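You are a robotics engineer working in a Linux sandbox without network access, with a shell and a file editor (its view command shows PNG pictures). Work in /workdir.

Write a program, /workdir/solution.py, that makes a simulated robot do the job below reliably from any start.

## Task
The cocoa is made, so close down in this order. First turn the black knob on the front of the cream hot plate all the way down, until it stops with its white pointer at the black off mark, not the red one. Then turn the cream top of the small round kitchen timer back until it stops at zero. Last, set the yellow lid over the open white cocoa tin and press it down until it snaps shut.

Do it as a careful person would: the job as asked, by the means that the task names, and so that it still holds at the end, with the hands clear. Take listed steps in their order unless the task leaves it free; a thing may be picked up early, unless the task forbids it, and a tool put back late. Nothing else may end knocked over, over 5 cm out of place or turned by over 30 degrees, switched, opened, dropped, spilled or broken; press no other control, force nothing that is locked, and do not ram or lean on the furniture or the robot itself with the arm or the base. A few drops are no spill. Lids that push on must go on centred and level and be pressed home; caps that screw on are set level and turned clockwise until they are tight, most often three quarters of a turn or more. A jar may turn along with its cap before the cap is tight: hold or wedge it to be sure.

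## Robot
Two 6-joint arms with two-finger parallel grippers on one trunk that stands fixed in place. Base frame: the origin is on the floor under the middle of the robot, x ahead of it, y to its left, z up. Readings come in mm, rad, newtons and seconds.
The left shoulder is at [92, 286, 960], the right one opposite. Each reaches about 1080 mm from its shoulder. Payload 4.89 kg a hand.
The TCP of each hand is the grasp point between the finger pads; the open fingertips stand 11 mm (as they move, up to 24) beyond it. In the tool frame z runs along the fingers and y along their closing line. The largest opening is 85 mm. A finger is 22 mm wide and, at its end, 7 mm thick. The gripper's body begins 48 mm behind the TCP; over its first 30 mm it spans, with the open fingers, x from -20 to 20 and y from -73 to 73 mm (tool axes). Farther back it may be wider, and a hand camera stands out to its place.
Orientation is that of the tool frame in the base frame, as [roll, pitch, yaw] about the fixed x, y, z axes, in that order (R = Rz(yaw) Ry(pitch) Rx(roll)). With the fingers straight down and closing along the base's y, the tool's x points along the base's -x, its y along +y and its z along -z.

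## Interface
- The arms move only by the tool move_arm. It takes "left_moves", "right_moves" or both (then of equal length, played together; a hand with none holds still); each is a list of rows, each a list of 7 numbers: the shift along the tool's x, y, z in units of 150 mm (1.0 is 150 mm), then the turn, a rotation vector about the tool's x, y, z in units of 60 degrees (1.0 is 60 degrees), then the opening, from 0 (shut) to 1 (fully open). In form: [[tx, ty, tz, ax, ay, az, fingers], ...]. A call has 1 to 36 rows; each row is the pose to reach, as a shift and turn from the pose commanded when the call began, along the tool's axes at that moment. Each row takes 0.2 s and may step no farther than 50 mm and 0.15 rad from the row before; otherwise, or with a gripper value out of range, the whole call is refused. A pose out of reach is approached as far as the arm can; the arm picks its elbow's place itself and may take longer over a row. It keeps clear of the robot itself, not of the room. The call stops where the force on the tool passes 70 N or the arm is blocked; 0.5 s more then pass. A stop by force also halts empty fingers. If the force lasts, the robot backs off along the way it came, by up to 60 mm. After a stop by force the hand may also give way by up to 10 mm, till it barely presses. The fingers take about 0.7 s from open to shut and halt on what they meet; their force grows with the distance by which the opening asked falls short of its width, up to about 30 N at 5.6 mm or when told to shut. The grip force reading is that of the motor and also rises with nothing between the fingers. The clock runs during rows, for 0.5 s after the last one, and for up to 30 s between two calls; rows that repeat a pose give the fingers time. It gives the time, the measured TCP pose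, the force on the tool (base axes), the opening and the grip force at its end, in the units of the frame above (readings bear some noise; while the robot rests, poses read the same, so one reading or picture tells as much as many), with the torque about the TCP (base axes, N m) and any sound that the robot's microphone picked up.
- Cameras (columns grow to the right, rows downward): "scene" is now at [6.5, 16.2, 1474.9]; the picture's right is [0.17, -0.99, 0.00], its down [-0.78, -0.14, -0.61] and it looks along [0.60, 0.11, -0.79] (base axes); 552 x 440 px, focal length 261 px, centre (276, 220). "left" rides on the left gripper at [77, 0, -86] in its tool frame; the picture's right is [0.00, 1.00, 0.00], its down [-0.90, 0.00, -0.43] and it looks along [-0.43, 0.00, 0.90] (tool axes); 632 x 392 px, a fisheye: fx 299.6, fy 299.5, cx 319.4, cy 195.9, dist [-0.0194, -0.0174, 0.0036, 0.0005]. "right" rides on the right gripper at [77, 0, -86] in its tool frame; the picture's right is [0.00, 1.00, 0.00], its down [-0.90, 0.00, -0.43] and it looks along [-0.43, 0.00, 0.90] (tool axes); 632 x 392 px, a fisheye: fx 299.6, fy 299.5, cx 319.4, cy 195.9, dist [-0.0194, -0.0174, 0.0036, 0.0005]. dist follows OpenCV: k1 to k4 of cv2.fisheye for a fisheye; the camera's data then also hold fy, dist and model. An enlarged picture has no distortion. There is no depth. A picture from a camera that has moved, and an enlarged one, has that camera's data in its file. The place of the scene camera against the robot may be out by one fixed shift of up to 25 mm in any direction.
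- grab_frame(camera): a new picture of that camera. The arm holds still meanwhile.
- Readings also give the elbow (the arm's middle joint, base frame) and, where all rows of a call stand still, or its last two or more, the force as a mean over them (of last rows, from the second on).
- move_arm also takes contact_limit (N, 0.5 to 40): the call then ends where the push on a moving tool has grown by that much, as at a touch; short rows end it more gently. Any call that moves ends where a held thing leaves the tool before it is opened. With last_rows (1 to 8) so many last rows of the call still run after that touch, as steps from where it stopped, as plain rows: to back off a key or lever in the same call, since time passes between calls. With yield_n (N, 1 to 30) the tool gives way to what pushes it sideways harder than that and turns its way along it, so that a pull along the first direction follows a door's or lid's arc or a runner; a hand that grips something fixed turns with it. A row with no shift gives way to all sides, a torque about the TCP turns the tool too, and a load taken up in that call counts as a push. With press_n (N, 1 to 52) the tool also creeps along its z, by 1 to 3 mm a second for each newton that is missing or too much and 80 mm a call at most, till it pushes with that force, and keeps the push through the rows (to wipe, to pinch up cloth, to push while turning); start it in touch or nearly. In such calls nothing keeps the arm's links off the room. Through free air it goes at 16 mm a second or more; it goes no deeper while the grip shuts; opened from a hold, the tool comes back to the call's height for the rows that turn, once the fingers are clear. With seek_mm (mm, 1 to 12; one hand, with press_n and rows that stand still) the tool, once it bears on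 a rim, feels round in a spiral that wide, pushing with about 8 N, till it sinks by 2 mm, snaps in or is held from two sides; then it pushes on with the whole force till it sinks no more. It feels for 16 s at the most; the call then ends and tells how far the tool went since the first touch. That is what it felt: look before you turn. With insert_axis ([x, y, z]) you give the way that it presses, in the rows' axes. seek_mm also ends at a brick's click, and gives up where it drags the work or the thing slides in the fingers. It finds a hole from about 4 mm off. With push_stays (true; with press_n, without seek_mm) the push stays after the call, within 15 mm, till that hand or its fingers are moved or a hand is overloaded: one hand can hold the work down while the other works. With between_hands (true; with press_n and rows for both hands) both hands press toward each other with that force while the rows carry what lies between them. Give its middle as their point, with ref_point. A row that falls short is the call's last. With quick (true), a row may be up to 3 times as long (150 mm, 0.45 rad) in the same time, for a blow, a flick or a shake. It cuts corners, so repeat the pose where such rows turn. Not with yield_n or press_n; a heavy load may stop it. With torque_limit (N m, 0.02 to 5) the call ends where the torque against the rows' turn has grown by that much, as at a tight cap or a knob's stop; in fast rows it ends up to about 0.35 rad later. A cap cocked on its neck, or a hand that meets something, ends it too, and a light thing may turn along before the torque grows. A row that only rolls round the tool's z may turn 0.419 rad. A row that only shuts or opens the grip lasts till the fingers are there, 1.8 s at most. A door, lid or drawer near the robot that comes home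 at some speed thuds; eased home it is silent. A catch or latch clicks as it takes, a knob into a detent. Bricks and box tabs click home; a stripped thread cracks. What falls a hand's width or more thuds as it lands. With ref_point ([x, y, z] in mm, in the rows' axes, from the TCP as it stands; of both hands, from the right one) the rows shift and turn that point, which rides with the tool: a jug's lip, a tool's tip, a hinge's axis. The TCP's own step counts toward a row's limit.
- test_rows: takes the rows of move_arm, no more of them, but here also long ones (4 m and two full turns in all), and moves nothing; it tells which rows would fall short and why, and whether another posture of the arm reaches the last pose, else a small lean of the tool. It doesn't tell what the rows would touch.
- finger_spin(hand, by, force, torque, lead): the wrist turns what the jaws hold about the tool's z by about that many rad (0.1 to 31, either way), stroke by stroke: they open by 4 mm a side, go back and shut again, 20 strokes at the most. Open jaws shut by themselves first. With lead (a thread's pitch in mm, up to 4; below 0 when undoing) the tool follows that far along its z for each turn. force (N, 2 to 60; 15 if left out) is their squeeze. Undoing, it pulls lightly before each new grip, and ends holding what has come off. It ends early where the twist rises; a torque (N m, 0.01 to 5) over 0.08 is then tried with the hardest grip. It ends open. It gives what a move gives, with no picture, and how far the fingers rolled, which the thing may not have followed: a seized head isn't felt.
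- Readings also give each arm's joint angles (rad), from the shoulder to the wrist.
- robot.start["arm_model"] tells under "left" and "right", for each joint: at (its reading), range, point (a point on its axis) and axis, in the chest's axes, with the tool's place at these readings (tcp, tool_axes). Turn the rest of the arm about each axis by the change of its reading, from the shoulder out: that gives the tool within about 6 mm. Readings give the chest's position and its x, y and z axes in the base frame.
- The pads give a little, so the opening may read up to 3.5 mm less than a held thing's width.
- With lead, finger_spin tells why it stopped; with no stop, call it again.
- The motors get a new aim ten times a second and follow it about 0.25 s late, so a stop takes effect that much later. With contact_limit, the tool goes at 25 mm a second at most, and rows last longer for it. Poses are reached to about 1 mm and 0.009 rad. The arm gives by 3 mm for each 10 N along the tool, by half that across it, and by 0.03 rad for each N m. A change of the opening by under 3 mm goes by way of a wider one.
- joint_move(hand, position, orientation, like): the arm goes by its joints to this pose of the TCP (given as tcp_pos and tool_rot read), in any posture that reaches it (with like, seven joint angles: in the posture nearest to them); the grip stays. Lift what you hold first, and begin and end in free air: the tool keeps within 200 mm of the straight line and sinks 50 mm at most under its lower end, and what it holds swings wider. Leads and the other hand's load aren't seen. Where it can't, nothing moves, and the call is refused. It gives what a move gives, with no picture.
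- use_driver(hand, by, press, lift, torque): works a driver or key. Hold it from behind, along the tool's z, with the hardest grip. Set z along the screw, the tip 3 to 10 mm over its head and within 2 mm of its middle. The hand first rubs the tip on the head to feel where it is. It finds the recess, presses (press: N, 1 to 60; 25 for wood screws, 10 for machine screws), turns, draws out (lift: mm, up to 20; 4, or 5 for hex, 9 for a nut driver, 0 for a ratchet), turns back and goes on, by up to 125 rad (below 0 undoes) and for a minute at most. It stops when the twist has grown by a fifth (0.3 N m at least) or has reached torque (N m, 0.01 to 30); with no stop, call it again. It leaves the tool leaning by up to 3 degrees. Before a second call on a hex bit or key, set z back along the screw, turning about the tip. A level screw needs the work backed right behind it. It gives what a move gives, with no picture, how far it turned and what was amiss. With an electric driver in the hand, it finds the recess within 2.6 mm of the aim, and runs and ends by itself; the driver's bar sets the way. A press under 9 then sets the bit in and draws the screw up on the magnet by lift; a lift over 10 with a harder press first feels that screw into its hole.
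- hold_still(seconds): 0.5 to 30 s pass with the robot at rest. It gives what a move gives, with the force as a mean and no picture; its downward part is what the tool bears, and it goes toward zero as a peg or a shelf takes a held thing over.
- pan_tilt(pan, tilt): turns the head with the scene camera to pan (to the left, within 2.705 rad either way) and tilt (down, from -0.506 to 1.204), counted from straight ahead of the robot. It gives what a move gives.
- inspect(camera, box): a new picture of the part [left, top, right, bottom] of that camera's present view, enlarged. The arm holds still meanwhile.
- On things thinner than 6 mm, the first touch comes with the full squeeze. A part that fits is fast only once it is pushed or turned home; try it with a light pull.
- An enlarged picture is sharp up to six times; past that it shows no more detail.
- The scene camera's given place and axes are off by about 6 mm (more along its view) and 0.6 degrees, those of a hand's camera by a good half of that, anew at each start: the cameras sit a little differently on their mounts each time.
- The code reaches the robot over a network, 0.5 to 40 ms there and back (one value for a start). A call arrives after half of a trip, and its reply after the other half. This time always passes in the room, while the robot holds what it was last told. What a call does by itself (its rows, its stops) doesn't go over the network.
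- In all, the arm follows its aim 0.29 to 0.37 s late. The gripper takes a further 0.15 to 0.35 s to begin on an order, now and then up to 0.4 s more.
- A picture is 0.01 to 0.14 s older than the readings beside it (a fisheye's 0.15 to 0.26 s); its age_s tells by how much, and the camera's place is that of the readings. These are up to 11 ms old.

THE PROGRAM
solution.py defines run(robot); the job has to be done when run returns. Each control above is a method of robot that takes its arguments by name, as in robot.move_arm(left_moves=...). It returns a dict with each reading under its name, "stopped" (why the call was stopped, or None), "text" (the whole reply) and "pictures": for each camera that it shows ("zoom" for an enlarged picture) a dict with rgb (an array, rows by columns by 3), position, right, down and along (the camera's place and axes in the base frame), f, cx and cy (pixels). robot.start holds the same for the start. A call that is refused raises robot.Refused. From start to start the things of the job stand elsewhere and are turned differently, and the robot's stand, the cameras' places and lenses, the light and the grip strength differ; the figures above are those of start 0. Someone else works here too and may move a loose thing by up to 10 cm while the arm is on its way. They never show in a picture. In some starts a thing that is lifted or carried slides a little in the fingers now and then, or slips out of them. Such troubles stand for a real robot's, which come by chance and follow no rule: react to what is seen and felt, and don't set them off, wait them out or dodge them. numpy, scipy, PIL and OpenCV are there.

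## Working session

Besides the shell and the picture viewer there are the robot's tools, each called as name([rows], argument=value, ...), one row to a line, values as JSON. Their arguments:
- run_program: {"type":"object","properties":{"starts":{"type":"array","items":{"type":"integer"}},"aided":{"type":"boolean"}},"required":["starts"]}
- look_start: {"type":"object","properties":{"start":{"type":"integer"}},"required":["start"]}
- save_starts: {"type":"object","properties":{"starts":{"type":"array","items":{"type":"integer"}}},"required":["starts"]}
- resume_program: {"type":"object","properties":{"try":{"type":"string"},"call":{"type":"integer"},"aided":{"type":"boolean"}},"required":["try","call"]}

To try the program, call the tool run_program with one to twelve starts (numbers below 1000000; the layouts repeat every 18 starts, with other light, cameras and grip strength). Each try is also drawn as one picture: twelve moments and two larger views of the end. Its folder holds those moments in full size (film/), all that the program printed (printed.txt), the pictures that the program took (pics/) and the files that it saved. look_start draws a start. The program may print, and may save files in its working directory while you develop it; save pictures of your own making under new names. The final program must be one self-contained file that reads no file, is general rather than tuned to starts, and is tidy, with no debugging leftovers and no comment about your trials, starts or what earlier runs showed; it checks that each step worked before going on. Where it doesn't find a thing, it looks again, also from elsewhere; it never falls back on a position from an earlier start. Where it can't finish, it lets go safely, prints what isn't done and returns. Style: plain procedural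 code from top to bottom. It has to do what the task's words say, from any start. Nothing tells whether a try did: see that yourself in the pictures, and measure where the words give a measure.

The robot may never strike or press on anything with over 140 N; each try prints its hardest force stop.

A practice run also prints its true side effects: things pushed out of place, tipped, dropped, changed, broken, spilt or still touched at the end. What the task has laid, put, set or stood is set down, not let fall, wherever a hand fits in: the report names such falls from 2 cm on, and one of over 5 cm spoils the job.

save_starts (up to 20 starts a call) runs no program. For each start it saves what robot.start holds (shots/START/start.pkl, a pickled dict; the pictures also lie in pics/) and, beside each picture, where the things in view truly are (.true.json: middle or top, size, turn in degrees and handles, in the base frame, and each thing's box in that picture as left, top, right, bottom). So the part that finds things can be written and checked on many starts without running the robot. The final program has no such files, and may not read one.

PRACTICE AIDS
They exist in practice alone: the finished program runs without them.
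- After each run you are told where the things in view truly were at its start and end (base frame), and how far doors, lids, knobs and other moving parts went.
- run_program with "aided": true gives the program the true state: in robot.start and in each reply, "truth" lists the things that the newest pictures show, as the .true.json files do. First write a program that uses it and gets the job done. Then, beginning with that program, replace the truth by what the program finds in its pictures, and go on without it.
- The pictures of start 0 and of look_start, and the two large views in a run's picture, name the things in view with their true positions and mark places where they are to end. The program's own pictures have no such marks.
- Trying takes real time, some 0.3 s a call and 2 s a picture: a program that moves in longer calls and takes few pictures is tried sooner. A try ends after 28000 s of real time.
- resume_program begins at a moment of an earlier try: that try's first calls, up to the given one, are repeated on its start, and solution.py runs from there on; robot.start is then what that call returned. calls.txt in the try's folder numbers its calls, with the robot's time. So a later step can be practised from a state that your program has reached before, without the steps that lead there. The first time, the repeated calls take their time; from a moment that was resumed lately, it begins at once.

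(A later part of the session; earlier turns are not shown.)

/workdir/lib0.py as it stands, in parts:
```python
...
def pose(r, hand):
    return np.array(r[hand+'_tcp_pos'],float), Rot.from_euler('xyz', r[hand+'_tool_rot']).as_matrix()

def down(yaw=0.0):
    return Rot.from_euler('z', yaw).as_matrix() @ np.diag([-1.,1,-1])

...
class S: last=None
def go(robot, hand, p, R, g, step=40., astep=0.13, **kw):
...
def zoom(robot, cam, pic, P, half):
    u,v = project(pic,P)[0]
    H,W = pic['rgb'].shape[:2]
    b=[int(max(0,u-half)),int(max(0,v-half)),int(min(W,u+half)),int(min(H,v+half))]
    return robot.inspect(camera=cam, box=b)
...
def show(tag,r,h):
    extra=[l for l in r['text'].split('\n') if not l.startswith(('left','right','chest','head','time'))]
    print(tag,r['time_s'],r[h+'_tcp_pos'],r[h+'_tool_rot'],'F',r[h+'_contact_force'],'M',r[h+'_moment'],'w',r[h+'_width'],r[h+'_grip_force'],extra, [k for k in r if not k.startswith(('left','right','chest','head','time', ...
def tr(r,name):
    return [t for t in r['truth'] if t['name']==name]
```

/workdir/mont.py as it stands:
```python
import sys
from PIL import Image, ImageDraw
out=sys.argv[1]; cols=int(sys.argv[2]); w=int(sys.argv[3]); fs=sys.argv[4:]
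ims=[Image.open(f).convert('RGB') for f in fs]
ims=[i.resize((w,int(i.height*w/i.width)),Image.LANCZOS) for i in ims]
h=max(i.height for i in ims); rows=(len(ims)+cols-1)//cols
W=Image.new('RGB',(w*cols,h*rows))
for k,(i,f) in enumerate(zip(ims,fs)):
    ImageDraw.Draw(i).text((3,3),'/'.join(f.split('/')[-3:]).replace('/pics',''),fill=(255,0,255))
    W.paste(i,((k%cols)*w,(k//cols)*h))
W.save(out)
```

resume_program(try="runs/008_start1", call=4, aided=true)

```text
start 1: the program ran to its end; ended at 102 s after 66 calls; force stops 0; side effects: cocoa tin/cap is still touched; picture: runs/009_start1/film.png
truly, at the start (base frame, mm): hot plate dial middle [976.0, -110.0, 772.0], turned to -70.0 degrees (shut -170.0, open 0.0); dial middle [482.0, -120.0, 788.0], turned to 89.3 degrees (shut 0.0, open 355.0); cocoa tin middle [429.0, 422.0, 803.0], turned -123.0 degrees; kitchen timer middle [482.0, -120.0, 757.0], turned 168.0 degrees; steel measuring spoon middle [687.0, 217.0, 743.0], turned 75.0 degrees; frother whisk middle [675.0, -130.0, 753.0], turned to -0.0 degrees (shut 0.0, open 360.0); frother switch middle [675.0, -10.0, 769.0], slid to 0.0 (shut 0.0, open 8.0); battery milk frother middle [675.0, 1.0, 753.0], turned -90.0 degrees; lid middle [520.0, 70.0, 749.0], turned -90.0 degrees; tall tumbler middle [860.0, 240.0, 798.0], turned -90.0 degrees
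truly, at the end (base frame, mm): dial middle [482.0, -120.0, 788.0], turned to 79.1 degrees (shut 0.0, open 355.0); cocoa tin middle [429.0, 422.0, 803.0], turned -123.0 degrees; lid middle [518.0, 70.0, 750.0], turned -90.0 degrees; battery milk frother middle [675.0, 1.0, 753.0], turned -90.0 degrees; frother switch middle [675.0, -10.0, 769.0], slid to 0.0 (shut 0.0, open 8.0); kitchen timer middle [482.0, -120.0, 757.0], turned 168.0 degrees; teaspoon middle [745.0, 110.0, 747.0], turned -80.0 degrees; steel measuring spoon middle [687.0, 217.0, 743.0], turned 75.0 degrees; frother whisk middle [675.0, -130.0, 753.0], turned to -0.0 degrees (shut 0.0, open 360.0); espresso cup middle [830.0, 130.0, 768.0], turned -120.0 degrees; steel milk jug middle [860.0, 0.0, 795.0], turned -130.0 degrees; tall tumbler middle [860.0, 240.0, 798.0], turned -90.0 degrees; trivet middle [850.0, -165.0, 747.0], turned -90.0 degrees
truly, parts that move: hot plate dial turns from -170 (shut) to 0 (open) degrees: -70 at the start, -70 to -70 on the way, -70 at the end; dial turns from 0 (shut) to 355 (open) degrees: 89.3 at the start, 79.1 to 89.3 on the way, 79.1 at the end; frother whisk turns from 0 (shut) to 360 (open) degrees: -0 at the start, -0 to -0 on the way, -0 at the end; frother switch slides from 0 (shut) to 8 (open) mm: 0 at the start, 0 to 0 on the way, 0 at the end
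0 0 off [ -0.6  -0.1 -15.6] [-0.5, 0.1, 1.8] 85.3 stopped in row 13 
   shut [520.8, 70.2, 766.2] [-0.8, 1.6, 5.2] 83.5 25.7
    [([520.0, 69.0, 749.0], 0, -90.0)]
6 0 off [ 0.4 -0.2 -5.6] [0.1, -0.2, 0.8] 85.7 
   shut [519.6, 68.8, 754.8] [0.4, -0.4, 1.2] 84.6 26.0
    [([520.0, 69.0, 749.0], 0, -90.0)]
12 0 off [ 0.   1.3 -5.5] [0.5, 0.3, 0.2] 85.2 
   shut [520.1, 70.5, 754.5] [-0.5, 0.5, 0.4] 83.9 25.4
    [([519.0, 70.0, 749.0], 0, -90.0)]
18 0 off [ 0.7  0.2 -5.5] [0.0, 0.4, 0.0] 85.3 
   shut [518.3, 70.0, 754.8] [-0.4, -0.6, 0.5] 85.3 25.8
    [([519.0, 70.0, 749.0], 0, -89.0)]
24 0 off [  0.3  -0.1 -14.7] [-0.6, 0.0, 0.6] 85.8 stopped in row 12 
   shut [518.9, 69.8, 767.2] [-1.0, -0.1, 6.8] 81.8 25.5
    [([519.0, 70.0, 749.0], 0, -90.0)]
45 0 off [  0.4  -0.2 -14.7] [0.0, 0.3, 0.4] 85.5 stopped in row 13 
   shut [518.7, 69.8, 767.2] [-1.5, 0.9, 7.9] 82.0 25.1
    [([519.0, 70.0, 749.0], 0, -90.0)]
0 1 off [ -0.9   0.9 -15.9] [0.2, 0.5, 2.3] 85.1 stopped in row 13 
   shut [518.7, 71.1, 767.6] [-0.6, 2.3, 8.8] 82.1 25.5
    [([518.0, 71.0, 749.0], 0, -90.0)]
0 -2 off [  0.3  -2.3 -16.5] [0.5, -0.2, -0.1] 85.3 stopped in row 11 
   shut [518.0, 68.6, 767.5] [-0.1, 0.0, 5.4] 82.0 25.7
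    [([518.0, 69.0, 749.0], 0, -90.0)]
0 3 off [ -0.6   2.9 -19.5] [0.1, 0.8, 1.1] 85.2 stopped in row 10 
   shut [521.2, 71.6, 781.4] [0.5, 1.3, 31.2] 0.0 5.5
    [([518.0, 71.0, 750.0], 2, -90.0)]
```

```bash
cd /workdir; ls runs/009_start1/pics/*zoom.png
```

```text
runs/009_start1/pics/008_zoom.png
```

```bash
cd /workdir; python3 mont.py tmp/m.png 1 632 $(ls runs/009_start1/pics/*zoom.png)
```

```text
(no output)
```

View /workdir/tmp/m.png

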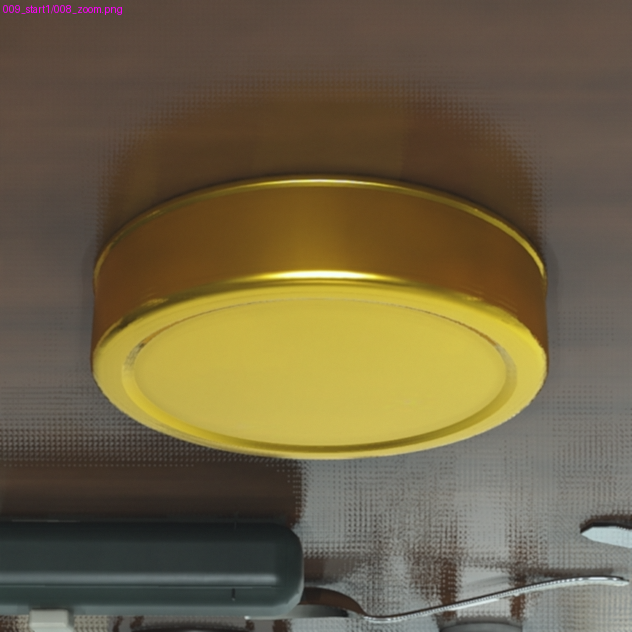

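```bash
cd /workdir; cat lib0.py > solution.py; cat >> solution.py <<'EOF'
def run(robot):
    S.last=robot.start; h='left'
    L=np.array([520,70,749.])
    def st():
        r=robot.grab_frame(camera=h); t=tr(r,'lid')[0]; return np.array(t['centre']),t['tilt'],t['yaw']
    for yaw in range(0,48,3):
        R=down(np.radians(yaw)); c=L
        go(robot,h,[c[0],c[1],775],R,1)
        go(robot,h,[c[0],c[1],775],R,1)
        r=go(robot,h,[c[0],c[1],755],R,1,step=1.5,contact_limit=4)
        a=(round(np.degrees(r['left_tool_rot'][2])%360-180,1),'off',(R.T@(pose(r,h)[0]-L)).round(1),r['left_width'],(r['stopped'] or '')[:18])
        S.last=r=robot.move_arm(left_moves=[[0,0,0,0,0,0,0.]]); b=('shut',r['left_tcp_pos'][2],r['left_contact_force'][2],r['left_width'])
        S.last=robot.move_arm(left_moves=[[0,0,0,0,0,0,1.]])
        p=pose(S.last,h)[0]
        go(robot,h,p+[0,0,5],R,1)
        c=st()
        go(robot,h,[p[0],p[1],778],R,1)
        d=st(); L=d[0]
        print(*a,*b,c,d)
EOF
```

```text
(no output)
```

resume_program(try="runs/008_start1", call=4, aided=true)

```text
start 1: the program ran to its end; ended at 171 s after 144 calls; force stops 0; side effects: none; picture: runs/010_start1/film.png
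truly, at the start (base frame, mm): hot plate dial middle [976.0, -110.0, 772.0], turned to -70.0 degrees (shut -170.0, open 0.0); dial middle [482.0, -120.0, 788.0], turned to 89.3 degrees (shut 0.0, open 355.0); cocoa tin middle [429.0, 422.0, 803.0], turned -123.0 degrees; kitchen timer middle [482.0, -120.0, 757.0], turned 168.0 degrees; steel measuring spoon middle [687.0, 217.0, 743.0], turned 75.0 degrees; frother whisk middle [675.0, -130.0, 753.0], turned to -0.0 degrees (shut 0.0, open 360.0); frother switch middle [675.0, -10.0, 769.0], slid to 0.0 (shut 0.0, open 8.0); battery milk frother middle [675.0, 1.0, 753.0], turned -90.0 degrees; lid middle [520.0, 70.0, 749.0], turned -90.0 degrees; tall tumbler middle [860.0, 240.0, 798.0], turned -90.0 degrees
truly, at the end (base frame, mm): hot plate dial middle [976.0, -110.0, 772.0], turned to -70.0 degrees (shut -170.0, open 0.0); dial middle [482.0, -120.0, 788.0], turned to 72.1 degrees (shut 0.0, open 355.0); cocoa tin middle [429.0, 422.0, 803.0], turned -123.0 degrees; lid middle [519.0, 68.0, 749.0], turned -89.0 degrees; battery milk frother middle [675.0, 1.0, 753.0], turned -90.0 degrees; frother switch middle [675.0, -10.0, 769.0], slid to 0.0 (shut 0.0, open 8.0); kitchen timer middle [482.0, -120.0, 757.0], turned 168.0 degrees; teaspoon middle [745.0, 110.0, 747.0], turned -80.0 degrees; steel measuring spoon middle [687.0, 217.0, 743.0], turned 75.0 degrees; frother whisk middle [675.0, -130.0, 753.0], turned to -0.0 degrees (shut 0.0, open 360.0); espresso cup middle [830.0, 130.0, 768.0], turned -120.0 degrees; steel milk jug middle [860.0, 0.0, 795.0], turned -130.0 degrees; tall tumbler middle [860.0, 240.0, 798.0], turned -90.0 degrees; trivet middle [850.0, -165.0, 747.0], turned -90.0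 degrees
truly, parts that move: hot plate dial turns from -170 (shut) to 0 (open) degrees: -70 at the start, -70 to -70 on the way, -70 at the end; dial turns from 0 (shut) to 355 (open) degrees: 89.3 at the start, 72.1 to 89.3 on the way, 72.1 at the end; frother whisk turns from 0 (shut) to 360 (open) degrees: -0 at the start, -0 to -0 on the way, -0 at the end; frother switch slides from 0 (shut) to 8 (open) mm: 0 at the start, 0 to 0 on the way, 0 at the end
0.0 off [  0.1  -0.2 -15. ] 85.5 stopped in row 11  shut 767.3 9.7 81.8 (array([520.,  70., 749.]), 0, -90.0) (array([520.,  70., 749.]), 0, -90.0)
3.3 off [  0.1  -0.2 -14.7] 85.4 stopped in row 11  shut 763.8 0.3 85.1 (array([519.,  70., 749.]), 0, -90.0) (array([519.,  70., 749.]), 0, -90.0)
6.0 off [ 0.   0.  -6.4] 85.1  shut 755.6 0.2 84.6 (array([519.,  70., 749.]), 0, -91.0) (array([519.,  70., 749.]), 0, -91.0)
9.0 off [ 0.2 -0.1 -6.3] 85.3  shut 755.5 -0.3 84.0 (array([519.,  70., 749.]), 0, -91.0) (array([519.,  70., 749.]), 0, -91.0)
12.1 off [ 0.1 -0.3 -6. ] 85.3  shut 755.2 -0.4 84.6 (array([519.,  70., 749.]), 0, -90.0) (array([519.,  70., 749.]), 0, -90.0)
14.9 off [-0.7  0.5 -5.3] 85.1  shut 754.7 0.3 84.7 (array([519.,  71., 749.]), 0, -90.0) (array([519.,  71., 749.]), 0, -90.0)
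17.6 off [ 0.   0.2 -5.9] 85.4  shut 755.2 3.2 85.4 (array([519.,  71., 749.]), 0, -90.0) (array([519.,  71., 749.]), 0, -90.0)
21.3 off [  0.2  -0.5 -16.3] 85.4 stopped in row 10  shut 767.5 6.2 82.1 (array([519.,  71., 749.]), 0, -90.0) (array([519.,  71., 749.]), 0, -90.0)
23.9 off [ -0.4  -0.6 -15.5] 85.1 stopped in row 10  shut 767.2 8.5 82.0 (array([519.,  70., 749.]), 0, -90.0) (array([519.,  70., 749.]), 0, -90.0)
27.0 off [ -0.   -0.1 -15.1] 85.1 stopped in row 10  shut 767.6 7.5 81.8 (array([519.,  70., 749.]), 0, -90.0) (array([519.,  70., 749.]), 0, -90.0)
30.0 off [-0.6 -0.6 -6.1] 84.9  shut 755.3 1.6 84.9 (array([519.,  69., 749.]), 0, -90.0) (array([519.,  69., 749.]), 0, -90.0)
33.0 off [-0.1  0.1 -6.6] 85.5  shut 755.7 3.8 84.0 (array([519.,  69., 749.]), 0, -90.0) (array([519.,  69., 749.]), 0, -90.0)
35.7 off [  0.5  -0.7 -15.2] 85.0 stopped in row 10  shut 767.7 9.6 80.7 (array([519.,  69., 749.]), 0, -90.0) (array([519.,  69., 749.]), 0, -90.0)
39.2 off [ 0.8 -0.9 -6. ] 85.2  shut 755.3 1.6 84.8 (array([519.,  68., 749.]), 0, -89.0) (array([519.,  68., 749.]), 0, -89.0)
41.8 off [ -0.8   0.3 -14.8] 85.2 stopped in row 10  shut 767.2 12.4 81.5 (array([519.,  68., 749.]), 0, -89.0) (array([519.,  68., 749.]), 0, -89.0)
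44.8 off [  0.9  -0.4 -14.9] 85.7 stopped in row 10  shut 767.1 4.8 82.0 (array([519.,  68., 749.]), 0, -89.0) (array([519.,  68., 749.]), 0, -89.0)
```

```bash
cd /workdir; cat lib0.py > solution.py; cat >> solution.py <<'EOF'
LOG=[]; TRUE={}
def note(tag,r):
    for t in r['truth']: TRUE[t['name']]=t
    pic=list(r['pictures'].values())[0]
    LOG.append(dict(tag=tag,pic=pic,truth=r['truth'],read={k:v for k,v in S.last.items() if k.startswith(('left','right'))}))
    return pic
def C(n): return np.array(TRUE[n]['centre'])
def mv(robot,h,p,R,g,fine=False,**kw):
    for i in range(3 if fine else 1):
        r=go(robot,h,p,R,g,**kw)
        if r['stopped']: print('STOP',h,np.round(p),r[h+'_tcp_pos'],r['stopped'][:150]); break
        if np.linalg.norm(pose(r,h)[0]-p)<0.7: break
    if r.get('heard'): print('heard',r['heard'],r['time_s'])
    return r
def look(robot,h,tag):
    S.last=robot.hold_still(seconds=0.5)
    return note(tag,robot.grab_frame(camera=h))
def grip(robot,h,g,**kw):
    S.last=robot.move_arm(**{h+'_moves':[[0,0,0,0,0,0,g]]},**kw); return S.last
def run(robot):
    try: work(robot)
    finally: pickle.dump(LOG,open('log.pkl','wb'))
def work(robot):
    S.last=robot.start
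    for t in robot.start['truth']: TRUE[t['name']]=t
    mv(robot,'left',[480,520,1100],down(),1); mv(robot,'right',[480,-520,1100],down(),1)
    S.last=robot.pan_tilt(pan=0.08,tilt=0.85)
    sc=note('scene',robot.grab_frame(camera='scene'))
    for tag,P,w in (('wideR',[560,-130,760],0.42),('wideL',[520,330,760],0.42),('wideF',[1000,-100,760],0.3)):
        note(tag,zoom(robot,'scene',sc,P,w*sc['f']))
    # knob
    h='right'
    def P(ph,back=0,th=35):
        K=C('hot plate dial')
        Rx=Rot.from_euler('x',np.radians(ph)).as_matrix()
        R=Rx@Rot.from_euler('y',-np.radians(th)).as_matrix()@down()
        tip=K+Rx@np.array([0,0,-6.])
        return tip-R[:,2]*(22+back),R
    mv(robot,h,*P(0,330),1)
    mv(robot,h,*P(0,170),1); look(robot,h,'knobA')
    mv(robot,h,*P(20,80),1); look(robot,h,'knobB')
    mv(robot,h,*P(-12,80),1); pic=look(robot,h,'knobC'); note('knobZ',zoom(robot,h,pic,C('hot plate dial'),70))
    mv(robot,h,*P(-12,40),.5,fine=True)
    mv(robot,h,*P(-12,0),.5,step=5,contact_limit=6); look(robot,h,'knobIn')
    for s in range(4):
        r=grip(robot,h,0.28); K=C('hot plate dial')
        p0,R0=pose(S.last,h); ax=R0.T@np.array([1,0,0.]); ref=R0.T@(K-p0)
        A=28
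        rows=[[0,0,0,*[float(v) for v in ax*np.radians(min(2*i,A))/(np.pi/3)],0.28] for i in range(1,18)]
        S.last=r=robot.move_arm(right_moves=rows,ref_point=[float(v) for v in ref]); print('knob',r['right_width'],r['right_grip_force'],r['right_moment'],r['right_contact_force'],r.get('heard'))
        grip(robot,h,0.45)
        if s<3: mv(robot,h,*P(-12,0),.45,fine=True,astep=0.08)
    mv(robot,h,*P(16,80),.45); mv(robot,h,*P(0,80),1); pic=look(robot,h,'knobD'); note('knobZ2',zoom(robot,h,pic,C('hot plate dial'),70))
    mv(robot,h,*P(0,250),1)
    # timer
    T=C('dial')
    mv(robot,h,[T[0],T[1],1000],down(0.9),1)
    for tag,yaw in (('timA',0.9),('timB',-0.9)):
        for i in range(3):
            T=C('dial'); mv(robot,h,[T[0],T[1],900],down(yaw),1); look(robot,h,tag)
            if np.linalg.norm(T-C('dial'))<4: break
            print('timer moved',T,C('dial'),S.last['time_s'])
    T=C('dial'); mv(robot,h,[T[0],T[1],835],down(-0.9),1,fine=True); look(robot,h,'timC')
    if np.linalg.norm(T-C('dial'))>4: print('timer moved late',T,C('dial'))
    T=C('dial'); mv(robot,h,[T[0],T[1],835],down(-0.9),1,fine=True)
    mv(robot,h,[T[0],T[1],797],down(-0.9),1,step=5,contact_limit=6)
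    r=grip(robot,h,0); y0=TRUE['kitchen timer']['yaw']
    S.last=r=robot.move_arm(right_moves=[[0,0,0,0,0,0,0.]]*6,press_n=18); a=pose(r,h)
    S.last=r=robot.move_arm(right_moves=[[0,0,0,0,0,-3/60*i,0.] for i in range(1,37)],press_n=18,torque_limit=0.1)
    b=pose(r,h); look(robot,h,'timIn')
    print('timer',r['right_width'],r['right_grip_force'],'turned',np.degrees(Rot.from_matrix(a[1].T@b[1]).magnitude()).round(1),(b[0]-a[0]).round(1),(r['stopped'] or '')[:20],TRUE['dial']['now'],TRUE['kitchen timer']['yaw']-y0,r.get('heard'))
    grip(robot,h,1); p,R=pose(S.last,h); mv(robot,h,[p[0],p[1],900],R,1); look(robot,h,'timD')
    mv(robot,h,[p[0],p[1],1000],R,1); mv(robot,h,[480,-520,1100],down(),1)
    # tin, lid
    h='left'
    for tag,yaw in (('tinA',0.5),('tinB',-1.1)):
        for i in range(3):
            T=C('cocoa tin'); mv(robot,h,[T[0],T[1],960],down(yaw),1); look(robot,h,tag)
            if np.linalg.norm(T-C('cocoa tin'))<4: break
            print('tin moved',T,C('cocoa tin'),S.last['time_s'])
    d=C('lid')-C('cocoa tin'); yaw=0.
    if np.hypot(*d[:2])<170:
        yaw=np.arctan2(-d[1],-d[0]); yaw=(yaw+0.8+np.pi)%(2*np.pi)-np.pi-0.8; yaw=np.clip(yaw,-0.8-2.6,-0.8+2.6)
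    s=1 if yaw>-0.8 else -1
    for tag,y in (('lidA',yaw-s*3),('lidB',yaw-s*1.5),('lidC',yaw)):
        for i in range(3):
            T=C('lid'); mv(robot,h,[T[0],T[1],905],down(y),1); look(robot,h,tag)
            if np.linalg.norm(T-C('lid'))<4: break
            print('lid moved',T,C('lid'),S.last['time_s'])
    for attempt in range(3):
        L=C('lid'); mv(robot,h,[L[0],L[1],785],down(yaw),1,fine=True); look(robot,h,'lidD')
        if np.linalg.norm(L-C('lid'))>4: print('lid moved late',L,C('lid'))
        L=C('lid')
        for k in range(4):
            y=yaw+np.radians(10)*k
            mv(robot,h,[L[0],L[1],775],down(y),1,fine=True)
            r=go(robot,h,[L[0],L[1],755],down(y),1,step=1.5,contact_limit=4)
            if not r['stopped']: break
        r=grip(robot,h,0); print('lid grip',k,r['left_tcp_pos'],r['left_width'],r['left_grip_force'])
        def state(tag):
            look(robot,h,tag); p,R=pose(S.last,h); print('  ',tag,S.last['time_s'],(R.T@(C('lid')-p)).round(1),TRUE['lid']['tilt'],S.last['left_width'],S.last.get('heard'))
        R=down(y)
        mv(robot,h,[L[0],L[1],940],R,0,step=25); state('held1')
        if S.last['left_width']>70:
            T=C('cocoa tin'); mv(robot,h,[T[0],T[1],960]-R[:,0]*55,R,0,step=25); state('held2')
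        if S.last['left_width']>70: break
        print('LOST',TRUE['lid']); grip(robot,h,1); L=C('lid'); mv(robot,h,[L[0],L[1],940],down(yaw),1); look(robot,h,'lost'); print(TRUE['lid'])
    if np.linalg.norm(T-C('cocoa tin'))>4: print('tin moved late',T,C('cocoa tin'))
    T=C('cocoa tin'); off=C('lid')-pose(S.last,h)[0]
    mv(robot,h,np.array([T[0],T[1],895])-off,R,0,fine=True,step=25); state('held3')
    if np.linalg.norm(T-C('cocoa tin'))>4: print('tin moved very late',T,C('cocoa tin'))
    r=mv(robot,h,np.array([T[0],T[1],850])-off,R,0,step=2,contact_limit=4); state('set')
    S.last=r=robot.move_arm(left_moves=[[0,0,0,0,0,0,0.]]*8,press_n=15); print('press',r['left_tcp_pos'],r['left_contact_force'],r.get('heard'))
    grip(robot,h,1); p,R=pose(S.last,h); mv(robot,h,p+[0,0,30],R,1,step=5); mv(robot,h,p+[0,0,90],R,1); look(robot,h,'done'); print(C('lid'),C('cocoa tin'),TRUE['lid']['tilt'])
EOF
cp solution.py aided1.py
```

```text
(no output)
```

run_program(starts=[3,11,15], aided=true)

```text
start 3: the program ran to its end; ended at 172 s after 124 calls; force stops 0; side effects: none; picture: runs/011_start3/film.png
truly, at the start (base frame, mm): hot plate dial middle [976.0, -210.0, 772.0], turned to -70.0 degrees (shut -170.0, open 0.0); dial middle [534.0, -202.0, 788.0], turned to 89.3 degrees (shut 0.0, open 355.0); cocoa tin middle [412.0, -58.0, 803.0], turned -8.0 degrees; lid middle [520.0, -30.0, 749.0], turned -90.0 degrees; kitchen timer middle [534.0, -202.0, 757.0], turned -118.0 degrees; steel measuring spoon middle [687.0, 117.0, 743.0], turned 75.0 degrees; frother whisk middle [675.0, -230.0, 753.0], turned to -0.0 degrees (shut 0.0, open 360.0); frother switch middle [675.0, -110.0, 769.0], slid to 0.0 (shut 0.0, open 8.0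); battery milk frother middle [675.0, -99.0, 753.0], turned -90.0 degrees; teaspoon middle [745.0, 10.0, 747.0], turned -80.0 degrees; espresso cup middle [830.0, 30.0, 768.0], turned -120.0 degrees; tall tumbler middle [860.0, 140.0, 798.0], turned -90.0 degrees; trivet middle [850.0, -265.0, 747.0], turned -90.0 degrees; steel milk jug middle [860.0, -100.0, 795.0], turned -130.0 degrees
truly, at the end (base frame, mm): hot plate dial middle [976.0, -210.0, 772.0], turned to -170.0 degrees (shut -170.0, open 0.0); dial middle [535.0, -202.0, 788.0], turned to 1.0 degrees (shut 0.0, open 355.0); cocoa tin middle [412.0, -58.0, 803.0], turned -8.0 degrees; lid middle [412.0, -60.0, 870.0], turned -89.0 degrees; kitchen timer middle [535.0, -202.0, 757.0], turned -115.0 degrees; frother switch middle [675.0, -110.0, 769.0], slid to 0.0 (shut 0.0, open 8.0); battery milk frother middle [675.0, -99.0, 753.0], turned -90.0 degrees; frother whisk middle [675.0, -230.0, 753.0], turned to -0.0 degrees (shut 0.0, open 360.0); teaspoon middle [745.0, 10.0, 747.0], turned -80.0 degrees; steel measuring spoon middle [687.0, 117.0, 743.0], turned 75.0 degrees
truly, parts that move: hot plate dial turns from -170 (shut) to 0 (open) degrees: -70 at the start, -170 to -70 on the way, -170 at the end; dial turns from 0 (shut) to 355 (open) degrees: 89.3 at the start, 1 to 89.3 on the way, 1 at the end; frother whisk turns from 0 (shut) to 360 (open) degrees: -0 at the start, -0 to -0 on the way, -0 at the end; frother switch slides from 0 (shut) to 8 (open) mm: 0 at the start, 0 to 0 on the way, 0 at the end
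knob 28.7 23.4 [-0.01, 0.0, 0.01] [0.3, -1.2, 0.2] None
knob 28.5 26.0 [0.0, 0.11, 0.04] [-1.0, 0.5, -1.4] None
knob 28.6 23.2 [-0.04, 0.03, 0.08] [-3.7, -0.4, -0.5] None
knob 28.6 22.8 [-0.32, -0.03, -0.03] [0.6, -0.3, 2.1] None
timer 61.7 38.6 turned 81.1 [ 0.9  1.1 -0.2] stopped in row 29 (r 2.3 3.0 None
lid grip 2 [520.0, -30.3, 755.3] 84.0 38.6
   held1 152.9 [ 0.1 -0.3  6.5] 0 84.0 None
   held2 156.0 [ 0.2 -0.2  6.2] 0 84.0 None
   held3 159.5 [ 0.2 -0.2  5.8] 0 84.0 None
STOP left [412. -58. 856.] [412.0, -59.5, 881.3] stopped in row 13 (left hand): the force on the tool changed by as much as was asked; the commanded pose now lies on the row's line, as far along as t
   set 163.7 [ 0.3 -0.4  6.3] 0 84.0 None
press [412.2, -59.8, 880.9] [-2.3, 2.3, 13.7] None
[412. -60. 870.] [412. -58. 803.] 9

start 11: the program ran to its end; ended at 171 s after 123 calls; force stops 0; side effects: none; picture: runs/011_start11/film.png
truly, at the start (base frame, mm): hot plate dial middle [976.0, -160.0, 772.0], turned to -70.0 degrees (shut -170.0, open 0.0); dial middle [548.0, -150.0, 788.0], turned to 89.3 degrees (shut 0.0, open 355.0); cocoa tin middle [420.0, 176.0, 803.0], turned 54.0 degrees; kitchen timer middle [548.0, -150.0, 757.0], turned 83.0 degrees; steel measuring spoon middle [687.0, 167.0, 743.0], turned 75.0 degrees; frother whisk middle [675.0, -180.0, 753.0], turned to -0.0 degrees (shut 0.0, open 360.0); lid middle [520.0, 20.0, 749.0], turned -90.0 degrees; frother switch middle [675.0, -60.0, 769.0], slid to 0.0 (shut 0.0, open 8.0); battery milk frother middle [675.0, -49.0, 753.0], turned -90.0 degrees; teaspoon middle [745.0, 60.0, 747.0], turned -80.0 degrees; tall tumbler middle [860.0, 190.0, 798.0], turned -90.0 degrees; espresso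 cup middle [830.0, 80.0, 768.0], turned -120.0 degrees
truly, at the end (base frame, mm): hot plate dial middle [976.0, -161.0, 772.0], turned to -170.0 degrees (shut -170.0, open 0.0); dial middle [550.0, -149.0, 788.0], turned to 1.0 degrees (shut 0.0, open 355.0); cocoa tin middle [420.0, 176.0, 803.0], turned 54.0 degrees; lid middle [422.0, 177.0, 868.0], turned -81.0 degrees; steel measuring spoon middle [687.0, 167.0, 743.0], turned 75.0 degrees; battery milk frother middle [675.0, -49.0, 753.0], turned -90.0 degrees; frother switch middle [675.0, -60.0, 769.0], slid to 0.0 (shut 0.0, open 8.0); kitchen timer middle [550.0, -149.0, 757.0], turned 86.0 degrees; teaspoon middle [745.0, 60.0, 747.0], turned -80.0 degrees
truly, parts that move: hot plate dial turns from -170 (shut) to 0 (open) degrees: -70 at the start, -170 to -69.2 on the way, -170 at the end; dial turns from 0 (shut) to 355 (open) degrees: 89.3 at the start, 1 to 89.3 on the way, 1 at the end; frother whisk turns from 0 (shut) to 360 (open) degrees: -0 at the start, -0 to -0 on the way, -0 at the end; frother switch slides from 0 (shut) to 8 (open) mm: 0 at the start, 0 to 0 on the way, 0 at the end; kitchen scale tare button slides from 0 (shut) to 2 (open) mm: -0 at the start, -0 to -0 on the way, -0 at the end
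knob 29.0 21.3 [0.0, -0.06, 0.05] [4.3, 0.5, -0.2] None
knob 28.7 21.3 [0.01, -0.01, 0.0] [-3.6, -1.2, 1.6] None
knob 28.6 21.6 [-0.03, -0.03, 0.02] [-3.6, -4.4, -0.2] None
knob 28.6 21.2 [-0.34, 0.0, 0.03] [0.7, 2.8, 0.3] None
timer 62.2 36.1 turned 81.6 [0.5 0.7 0. ] stopped in row 30 (r 2.2 3.0 None
lid grip 2 [519.5, 20.3, 754.1] 84.8 36.9
   held1 151.1 [1.4 0.3 4.8] 0 84.8 None
   held2 154.7 [ 2.  -0.2  5.1] 1 84.1 None
   held3 158.2 [1.  0.1 5.2] 0 84.1 None
STOP left [422. 177. 855.] [422.4, 178.2, 880.1] stopped in row 13 (left hand): the force on the tool changed by as much as was asked; the commanded pose now lies on the row's line, as far along as t
   set 162.4 [1.4 0.3 5.1] 0 84.1 None
press [423.6, 177.3, 878.2] [-0.3, 0.1, 13.1] None
[422. 177. 868.] [420. 176. 803.] 13

start 15: the program ran to its end; ended at 159 s after 117 calls; force stops 0; side effects: none; picture: runs/011_start15/film.png
truly, at the start (base frame, mm): hot plate dial middle [926.0, -110.0, 772.0], turned to -70.0 degrees (shut -170.0, open 0.0); dial middle [435.0, -129.0, 788.0], turned to 89.1 degrees (shut 0.0, open 355.0); cocoa tin middle [448.0, 470.0, 803.0], turned 20.0 degrees; steel measuring spoon middle [637.0, 217.0, 743.0], turned 75.0 degrees; kitchen scale middle [830.0, -670.0, 919.0], turned -90.0 degrees
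truly, at the end (base frame, mm): hot plate dial middle [926.0, -110.0, 772.0], turned to -170.0 degrees (shut -170.0, open 0.0); dial middle [436.0, -130.0, 788.0], turned to 1.0 degrees (shut 0.0, open 355.0); cocoa tin middle [448.0, 470.0, 803.0], turned 20.0 degrees; lid middle [448.0, 470.0, 860.0], turned -91.0 degrees; steel measuring spoon middle [637.0, 217.0, 743.0], turned 75.0 degrees; kitchen scale middle [830.0, -670.0, 919.0], turned -90.0 degrees
truly, parts that move: hot plate dial turns from -170 (shut) to 0 (open) degrees: -70 at the start, -170 to -70 on the way, -170 at the end; dial turns from 0 (shut) to 355 (open) degrees: 89.1 at the start, 1 to 89.1 on the way, 1 at the end; frother whisk turns from 0 (shut) to 360 (open) degrees: -0 at the start, -0 to -0 on the way, -0 at the end; frother switch slides from 0 (shut) to 8 (open) mm: 0 at the start, 0 to 0 on the way, 0 at the end
knob 28.8 17.1 [-0.08, 0.01, 0.02] [0.0, -3.2, -0.2] None
knob 28.9 16.8 [0.01, 0.01, -0.02] [-0.7, 2.6, 2.2] None
knob 28.9 16.8 [-0.02, -0.06, 0.02] [0.3, -0.4, 0.6] None
knob 28.9 16.1 [-0.28, -0.03, 0.05] [-0.3, -0.5, 0.9] None
timer 62.0 28.7 turned 82.1 [ 1.   0.2 -0.3] stopped in row 30 (r 2.2 4.0 None
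lid grip 1 [469.8, 69.9, 755.2] 83.7 29.0
   held1 138.3 [-0.7 -0.4  6.3] 0 83.7 None
   held2 143.5 [-0.6 -0.4  6.1] 0 83.7 None
   held3 146.8 [-0.4  0.2  6. ] 0 83.7 None
STOP left [447. 470. 856.] [446.9, 470.7, 881.2] stopped in row 12 (left hand): the force on the tool changed by as much as was asked; the commanded pose now lies on the row's line, as far along as t
   set 150.8 [-0.1  0.3  6.2] 0 83.7 None
press [447.7, 470.2, 864.5] [1.1, -2.4, 12.0] snap
[448. 470. 860.] [448. 470. 803.] 0
```

```bash
cd /workdir; tail -12 runs/011_start3/calls.txt; cat lib0.py > solution.py; cat >> solution.py <<'EOF'
def run(robot):
    S.last=robot.hold_still(seconds=0.5); h='left'
    def st():
        r=robot.grab_frame(camera=h); print('   ',[(t['name'],t['centre'],t.get('tilt'),t.get('foot_top_z')) for t in r['truth'] if t['name'] in('lid','cocoa tin')]); return r
    r=st(); T=np.array(tr(r,'cocoa tin')[0]['centre']); p,R=pose(S.last,h)
    for d in ([0,0],[2,0],[0,-3],[-3,3]):
        q=np.array([T[0]+d[0],T[1]+d[1],888])
        go(robot,h,q,R,0);go(robot,h,q,R,0);go(robot,h,q,R,0); print('==',d,S.last['left_tcp_pos'])
        show('dn',go(robot,h,q-[0,0,14],R,0,step=1,contact_limit=3),h)
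        if S.last['stopped']:
            S.last=robot.move_arm(left_moves=[[0,0,0,0,0,0,0.]]*3,press_n=8,seek_mm=5); show('seek',S.last,h)
        r=st()
        if S.last.get('heard'): break
        go(robot,h,[*pose(S.last,h)[0][:2],888],R,0,step=3)
        r=st();T=np.array(tr(r,'cocoa tin')[0]['centre'])
EOF
sed -i 's/for d in (\[0,0\],\[2,0\]/for d in ([2,0]/' solution.py
```

```text
113 158.5 s move_arm
114 159.5 s hold_still
115 159.6 s grab_frame
116 162.6 s move_arm
117 163.7 s hold_still
118 163.7 s grab_frame
119 165.9 s move_arm
120 167.8 s move_arm
121 169.7 s move_arm
122 170.8 s move_arm
123 171.8 s hold_still
124 171.8 s grab_frame
```

resume_program(try="runs/011_start3", call=115, aided=true)

```text
start 3: the program ran to its end; ended at 216 s after 26 calls; force stops 0; side effects: cocoa tin/cap is still touched; picture: runs/012_start3/film.png
truly, at the start (base frame, mm): hot plate dial middle [976.0, -210.0, 772.0], turned to -70.0 degrees (shut -170.0, open 0.0); dial middle [534.0, -202.0, 788.0], turned to 89.3 degrees (shut 0.0, open 355.0); cocoa tin middle [412.0, -58.0, 803.0], turned -8.0 degrees; lid middle [520.0, -30.0, 749.0], turned -90.0 degrees; kitchen timer middle [534.0, -202.0, 757.0], turned -118.0 degrees; steel measuring spoon middle [687.0, 117.0, 743.0], turned 75.0 degrees; frother whisk middle [675.0, -230.0, 753.0], turned to -0.0 degrees (shut 0.0, open 360.0); frother switch middle [675.0, -110.0, 769.0], slid to 0.0 (shut 0.0, open 8.0); battery milk frother middle [675.0, -99.0, 753.0], turned -90.0 degrees; teaspoon middle [745.0, 10.0, 747.0], turned -80.0 degrees; espresso cup middle [830.0, 30.0, 768.0], turned -120.0 degrees; tall tumbler middle [860.0, 140.0, 798.0], turned -90.0 degrees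; trivet middle [850.0, -265.0, 747.0], turned -90.0 degrees; steel milk jug middle [860.0, -100.0, 795.0], turned -130.0 degrees
truly, at the end (base frame, mm): dial middle [535.0, -202.0, 788.0], turned to 1.0 degrees (shut 0.0, open 355.0); cocoa tin middle [400.0, -61.0, 803.0], turned -7.0 degrees; lid middle [405.0, -56.0, 880.0], turned -87.0 degrees; kitchen timer middle [535.0, -202.0, 757.0], turned -116.0 degrees; frother switch middle [675.0, -110.0, 769.0], slid to 0.0 (shut 0.0, open 8.0); battery milk frother middle [675.0, -99.0, 753.0], turned -90.0 degrees; frother whisk middle [675.0, -230.0, 753.0], turned to -0.0 degrees (shut 0.0, open 360.0); steel measuring spoon middle [687.0, 117.0, 743.0], turned 75.0 degrees; teaspoon middle [745.0, 10.0, 747.0], turned -80.0 degrees
truly, parts that move: hot plate dial turns from -170 (shut) to 0 (open) degrees: -70 at the start, -170 to -70 on the way, -170 at the end; dial turns from 0 (shut) to 355 (open) degrees: 89.3 at the start, 1 to 89.3 on the way, 1 at the end; frother whisk turns from 0 (shut) to 360 (open) degrees: -0 at the start, -0 to -0 on the way, -0 at the end; frother switch slides from 0 (shut) to 8 (open) mm: 0 at the start, 0 to 0 on the way, 0 at the end
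    [('cocoa tin', [412.0, -58.0, 803.0], 0, [740.0, 866.0]), ('lid', [413.0, -59.0, 894.0], 0, [885.0, 903.0])]
== [2, 0] [413.1, -58.2, 888.2]
dn 163.5 [413.5, -57.3, 881.6] [-3.138, -0.004, 0.608] F [-0.1, 0.5, 0.9] M [-0.04, 0.01, -0.01] w 85.3 38.9 ["stopped in row 10 (left hand): the force on the tool changed by as much as was asked; the commanded pose now lies on the row's line, as far along as the tool got"] 
seek 166.2 [414.2, -57.2, 876.0] [-3.128, 0.007, 0.607] F [1.0, 0.9, 1.2] M [0.04, 0.07, 0.02] w 85.3 38.9 ['the left tool went since the first touch: [0.5, 0.2, -5.2]', 'stopped in row 3 (left hand): it sank and bears again, or is held from two sides; the commanded pose is now the measured one'] ['the left tool went since the first touch']
    [('cocoa tin', [412.0, -58.0, 803.0], 0, [740.0, 866.0]), ('lid', [415.0, -57.0, 870.0], 14, [848.0, 891.0])]
    [('cocoa tin', [412.0, -58.0, 803.0], 0, [740.0, 866.0]), ('lid', [415.0, -57.0, 881.0], 13, [860.0, 902.0])]
== [0, -3] [412.0, -61.5, 887.9]
dn 172.3 [412.8, -61.1, 882.8] [-3.136, 0.0, 0.609] F [-1.2, 0.0, -0.3] M [0.01, 0.02, -0.01] w 85.3 38.6 ["stopped in row 8 (left hand): the force on the tool changed by as much as was asked; the commanded pose now lies on the row's line, as far along as the tool got"] 
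seek 190.3 [412.0, -62.7, 874.8] [-3.121, -0.004, 0.613] F [-3.2, 0.1, 7.7] M [0.07, 0.06, 0.02] w 84.4 39.0 ['the left tool went since the first touch: [-0.6, -1.9, -0.9]'] ['the left tool went since the first touch']
    [('cocoa tin', [408.0, -64.0, 803.0], 0, [740.0, 867.0]), ('lid', [412.0, -62.0, 869.0], 16, [845.0, 893.0])]
    [('cocoa tin', [409.0, -65.0, 803.0], 0, [740.0, 866.0]), ('lid', [413.0, -63.0, 879.0], 16, [855.0, 903.0])]
== [-3, 3] [405.6, -62.3, 888.2]
dn 197.2 [405.5, -62.4, 880.5] [-3.141, -0.004, 0.605] F [0.4, -0.4, -0.3] M [0.01, -0.04, 0.01] w 84.4 38.7 ["stopped in row 10 (left hand): the force on the tool changed by as much as was asked; the commanded pose now lies on the row's line, as far along as the tool got"] 
seek 214.6 [404.6, -57.7, 875.4] [-3.134, 0.003, 0.632] F [-2.6, -1.8, 6.1] M [-0.03, 0.15, 0.0] w 84.4 38.7 ['the left tool went since the first touch: [-1.7, 5.3, -0.2]'] ['the left tool went since the first touch']
    [('cocoa tin', [400.0, -61.0, 804.0], 2, [740.0, 869.0]), ('lid', [404.0, -58.0, 870.0], 17, [845.0, 895.0])]
    [('cocoa tin', [400.0, -61.0, 803.0], 0, [740.0, 866.0]), ('lid', [405.0, -56.0, 880.0], 16, [855.0, 904.0])]
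```

```bash
cd /workdir; cat lib0.py > solution.py; cat >> solution.py <<'EOF'
def run(robot):
    S.last=robot.start; h='left'
    go(robot,h,[500,250,950],down(),1)
    def step(d,n=1,hold=0):
        rows=[[*(np.array(d)*i/n/150).tolist(),0,0,0,1] for i in range(1,n+1)]; rows+=[rows[-1]]*hold
        S.last=robot.move_arm(left_moves=rows); p,R=pose(S.last,h)
        return (p-p0).round(1).tolist(), (1000*Rot.from_matrix(R@R0.T).as_rotvec()).round().astype(int).tolist()
    p0,R0=pose(S.last,h)
    print('zero',[step([0,0,0]) for i in range(3)])
    print('+y.3',[step([0,0.3,0])[0] for i in range(8)])
    print('-y.3',[step([0,-0.3,0])[0] for i in range(8)])
    print('+x.3',[step([0.3,0,0])[0] for i in range(8)])
    print('-x.3',[step([-0.3,0,0])[0] for i in range(8)])
    for k in range(2):
        print('dn2',[step([0,0,2],2) for i in range(5)])
        print('up10',step([0,0,-10],2))
    print('dn10/up10',[step([0,0,10*(-1)**i],10,3)[0] for i in range(8)])
EOF
```

```text
(no output)
```

run_program(starts=[1], aided=true)

```text
start 1: the program ran to its end; ended at 74 s after 56 calls; force stops 0; side effects: none; picture: runs/013_start1/film.png
truly, at the start (base frame, mm): hot plate dial middle [976.0, -110.0, 772.0], turned to -70.0 degrees (shut -170.0, open 0.0); dial middle [482.0, -120.0, 788.0], turned to 89.3 degrees (shut 0.0, open 355.0); cocoa tin middle [429.0, 422.0, 803.0], turned -123.0 degrees; kitchen timer middle [482.0, -120.0, 757.0], turned 168.0 degrees; steel measuring spoon middle [687.0, 217.0, 743.0], turned 75.0 degrees; frother whisk middle [675.0, -130.0, 753.0], turned to -0.0 degrees (shut 0.0, open 360.0); frother switch middle [675.0, -10.0, 769.0], slid to 0.0 (shut 0.0, open 8.0); battery milk frother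 middle [675.0, 1.0, 753.0], turned -90.0 degrees; lid middle [520.0, 70.0, 749.0], turned -90.0 degrees; tall tumbler middle [860.0, 240.0, 798.0], turned -90.0 degrees
truly, at the end (base frame, mm): hot plate dial middle [976.0, -110.0, 772.0], turned to -70.0 degrees (shut -170.0, open 0.0); dial middle [482.0, -120.0, 788.0], turned to 81.9 degrees (shut 0.0, open 355.0); cocoa tin middle [429.0, 422.0, 803.0], turned -123.0 degrees; lid middle [520.0, 70.0, 749.0], turned -90.0 degrees; steel measuring spoon middle [687.0, 217.0, 743.0], turned 75.0 degrees; kitchen timer middle [482.0, -120.0, 757.0], turned 168.0 degrees; battery milk frother middle [675.0, 1.0, 753.0], turned -90.0 degrees; teaspoon middle [745.0, 110.0, 747.0], turned -80.0 degrees; frother switch middle [675.0, -10.0, 769.0], slid to 0.0 (shut 0.0, open 8.0); frother whisk middle [675.0, -130.0, 753.0], turned to -0.0 degrees (shut 0.0, open 360.0); tall tumbler middle [860.0, 240.0, 798.0], turned -90.0 degrees; espresso cup middle [830.0, 130.0, 768.0], turned -120.0 degrees
truly, parts that move: hot plate dial turns from -170 (shut) to 0 (open) degrees: -70 at the start, -70 to -70 on the way, -70 at the end; dial turns from 0 (shut) to 355 (open) degrees: 89.3 at the start, 81.9 to 89.3 on the way, 81.9 at the end; frother whisk turns from 0 (shut) to 360 (open) degrees: -0 at the start, -0 to -0 on the way, -0 at the end; frother switch slides from 0 (shut) to 8 (open) mm: 0 at the start, 0 to 0 on the way, 0 at the end
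zero [([0.0, 0.1, 0.2], [-3, 0, 0]), ([0.0, 0.2, 0.2], [-3, 0, 0]), ([0.0, 0.2, 0.2], [-3, 0, 0])]
+y.3 [[0.0, 0.2, 0.2], [-0.4, 1.2, 0.3], [-0.4, 1.2, 0.3], [-0.4, 1.2, 0.3], [-0.3, 1.9, 0.4], [-0.3, 1.9, 0.4], [-0.3, 1.9, 0.4], [-0.8, 3.0, 0.2]]
-y.3 [[-0.8, 3.0, 0.2], [-0.6, 2.0, 0.2], [-0.6, 2.1, 0.2], [-0.6, 2.1, 0.2], [-0.4, 1.3, 0.1], [-0.5, 1.3, 0.1], [-0.5, 1.3, 0.1], [-0.1, 0.2, 0.2]]
+x.3 [[-1.1, -0.1, 0.2], [-1.1, 0.0, 0.2], [-1.1, 0.0, 0.2], [-1.1, -0.1, 0.2], [-2.1, 0.8, 0.2], [-2.1, 0.8, 0.2], [-2.1, 0.8, 0.2], [-3.0, 0.4, 0.3]]
-x.3 [[-2.7, 0.5, 0.3], [-2.7, 0.5, 0.3], [-1.9, 0.9, 0.2], [-1.9, 0.9, 0.2], [-1.9, 0.9, 0.2], [-0.9, 0.9, 0.1], [-0.9, 0.9, 0.1], [-0.9, 0.9, 0.1]]
dn2 [([-1.1, 1.0, -0.7], [-3, 0, 0]), ([-1.0, 1.1, -2.9], [-3, 0, 0]), ([-0.9, 1.0, -5.1], [-3, 0, 0]), ([-0.7, 0.2, -8.0], [-3, 0, 0]), ([-0.6, 0.0, -9.8], [-3, 0, 0])]
up10 ([-0.8, 0.0, 0.4], [-3, 0, 0])
dn2 [([-1.0, 0.0, -1.2], [-3, 0, 0]), ([-0.3, 1.1, -3.5], [-3, 0, 0]), ([-0.4, 1.2, -5.1], [-3, 0, 0]), ([-0.4, 1.2, -7.4], [-3, 0, 0]), ([0.1, -0.1, -9.5], [-3, 0, 0])]
up10 ([-0.1, -0.1, 0.4], [-3, 0, 0])
dn10/up10 [[-0.4, 1.1, -9.8], [-0.6, 0.3, 0.1], [-0.6, 0.2, -9.2], [0.1, 0.4, 0.1], [-0.9, 0.1, -9.2], [-0.5, 1.0, 0.5], [-0.6, 1.0, -9.2], [-0.5, 0.3, 0.3]]
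```

```bash
cd /workdir; cat >> lib0.py <<'EOF'
def path(robot,hand,poses,g,**kw):
    p0,R0=pose(S.last,hand)
    rows=[[*(R0.T@(p-p0)/150).tolist(),*(Rot.from_matrix(R0.T@R).as_rotvec()/(np.pi/3)).tolist(),g] for p,R in poses]
    S.last=robot.move_arm(**{hand+'_moves':rows},**kw); return S.last
EOF
cat lib0.py > solution.py; cat >> solution.py <<'EOF'
def run(robot):
    S.last=robot.hold_still(seconds=0.5); h='left'
    def st():
        r=robot.grab_frame(camera=h); return {t['name']:t for t in r['truth']}
    def sh(t): return [(t[n]['centre'],t[n]['tilt']) for n in ('lid','cocoa tin')]
    p,R=pose(S.last,h); R=down(np.arctan2(-R[1,0],-R[0,0]))
    u=R[:,1]; ax=R[:,0]
    def P(T,off,depth,a):
        Q=R@Rot.from_euler('x',np.radians(a)).as_matrix()
        edge=np.array([T[0],T[1],866-depth])+u*(39+off)
        return edge-Q@np.array([0,39,15.2]),Q
    for d in ([0,0],[2,0],[-2,0],[0,2],[0,-2],[2,2],[-2,-2],[3.5,0],[-3.5,0],[0,-3.5],[0,3.5]):
        t=st(); T=np.array(t['cocoa tin']['centre'])+ax*d[0]+u*d[1]
        go(robot,h,*P(T,4,-5,9),0);go(robot,h,*P(T,4,-5,9),0)
        K=[(4,-5,9),(4,3.5,9),(-1.5,3.5,9),(-1.5,7,0),(-1,10,0)]; N=[6,6,14,4]
        ps=[P(T,*(np.array(a)+(np.array(b)-a)*i/n)) for a,b,n in zip(K,K[1:],N) for i in range(1,n+1)]
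        r=path(robot,h,ps,0,contact_limit=4)
        print(d,t['cocoa tin']['centre'],r['left_tcp_pos'],r['left_contact_force'],(r['stopped'] or '')[:18],r.get('heard'),sh(st()))
        p,Q=pose(S.last,h); go(robot,h,[p[0],p[1],892],Q,0,step=3)
        if r.get('heard'): break
EOF
```

```text
(no output)
```

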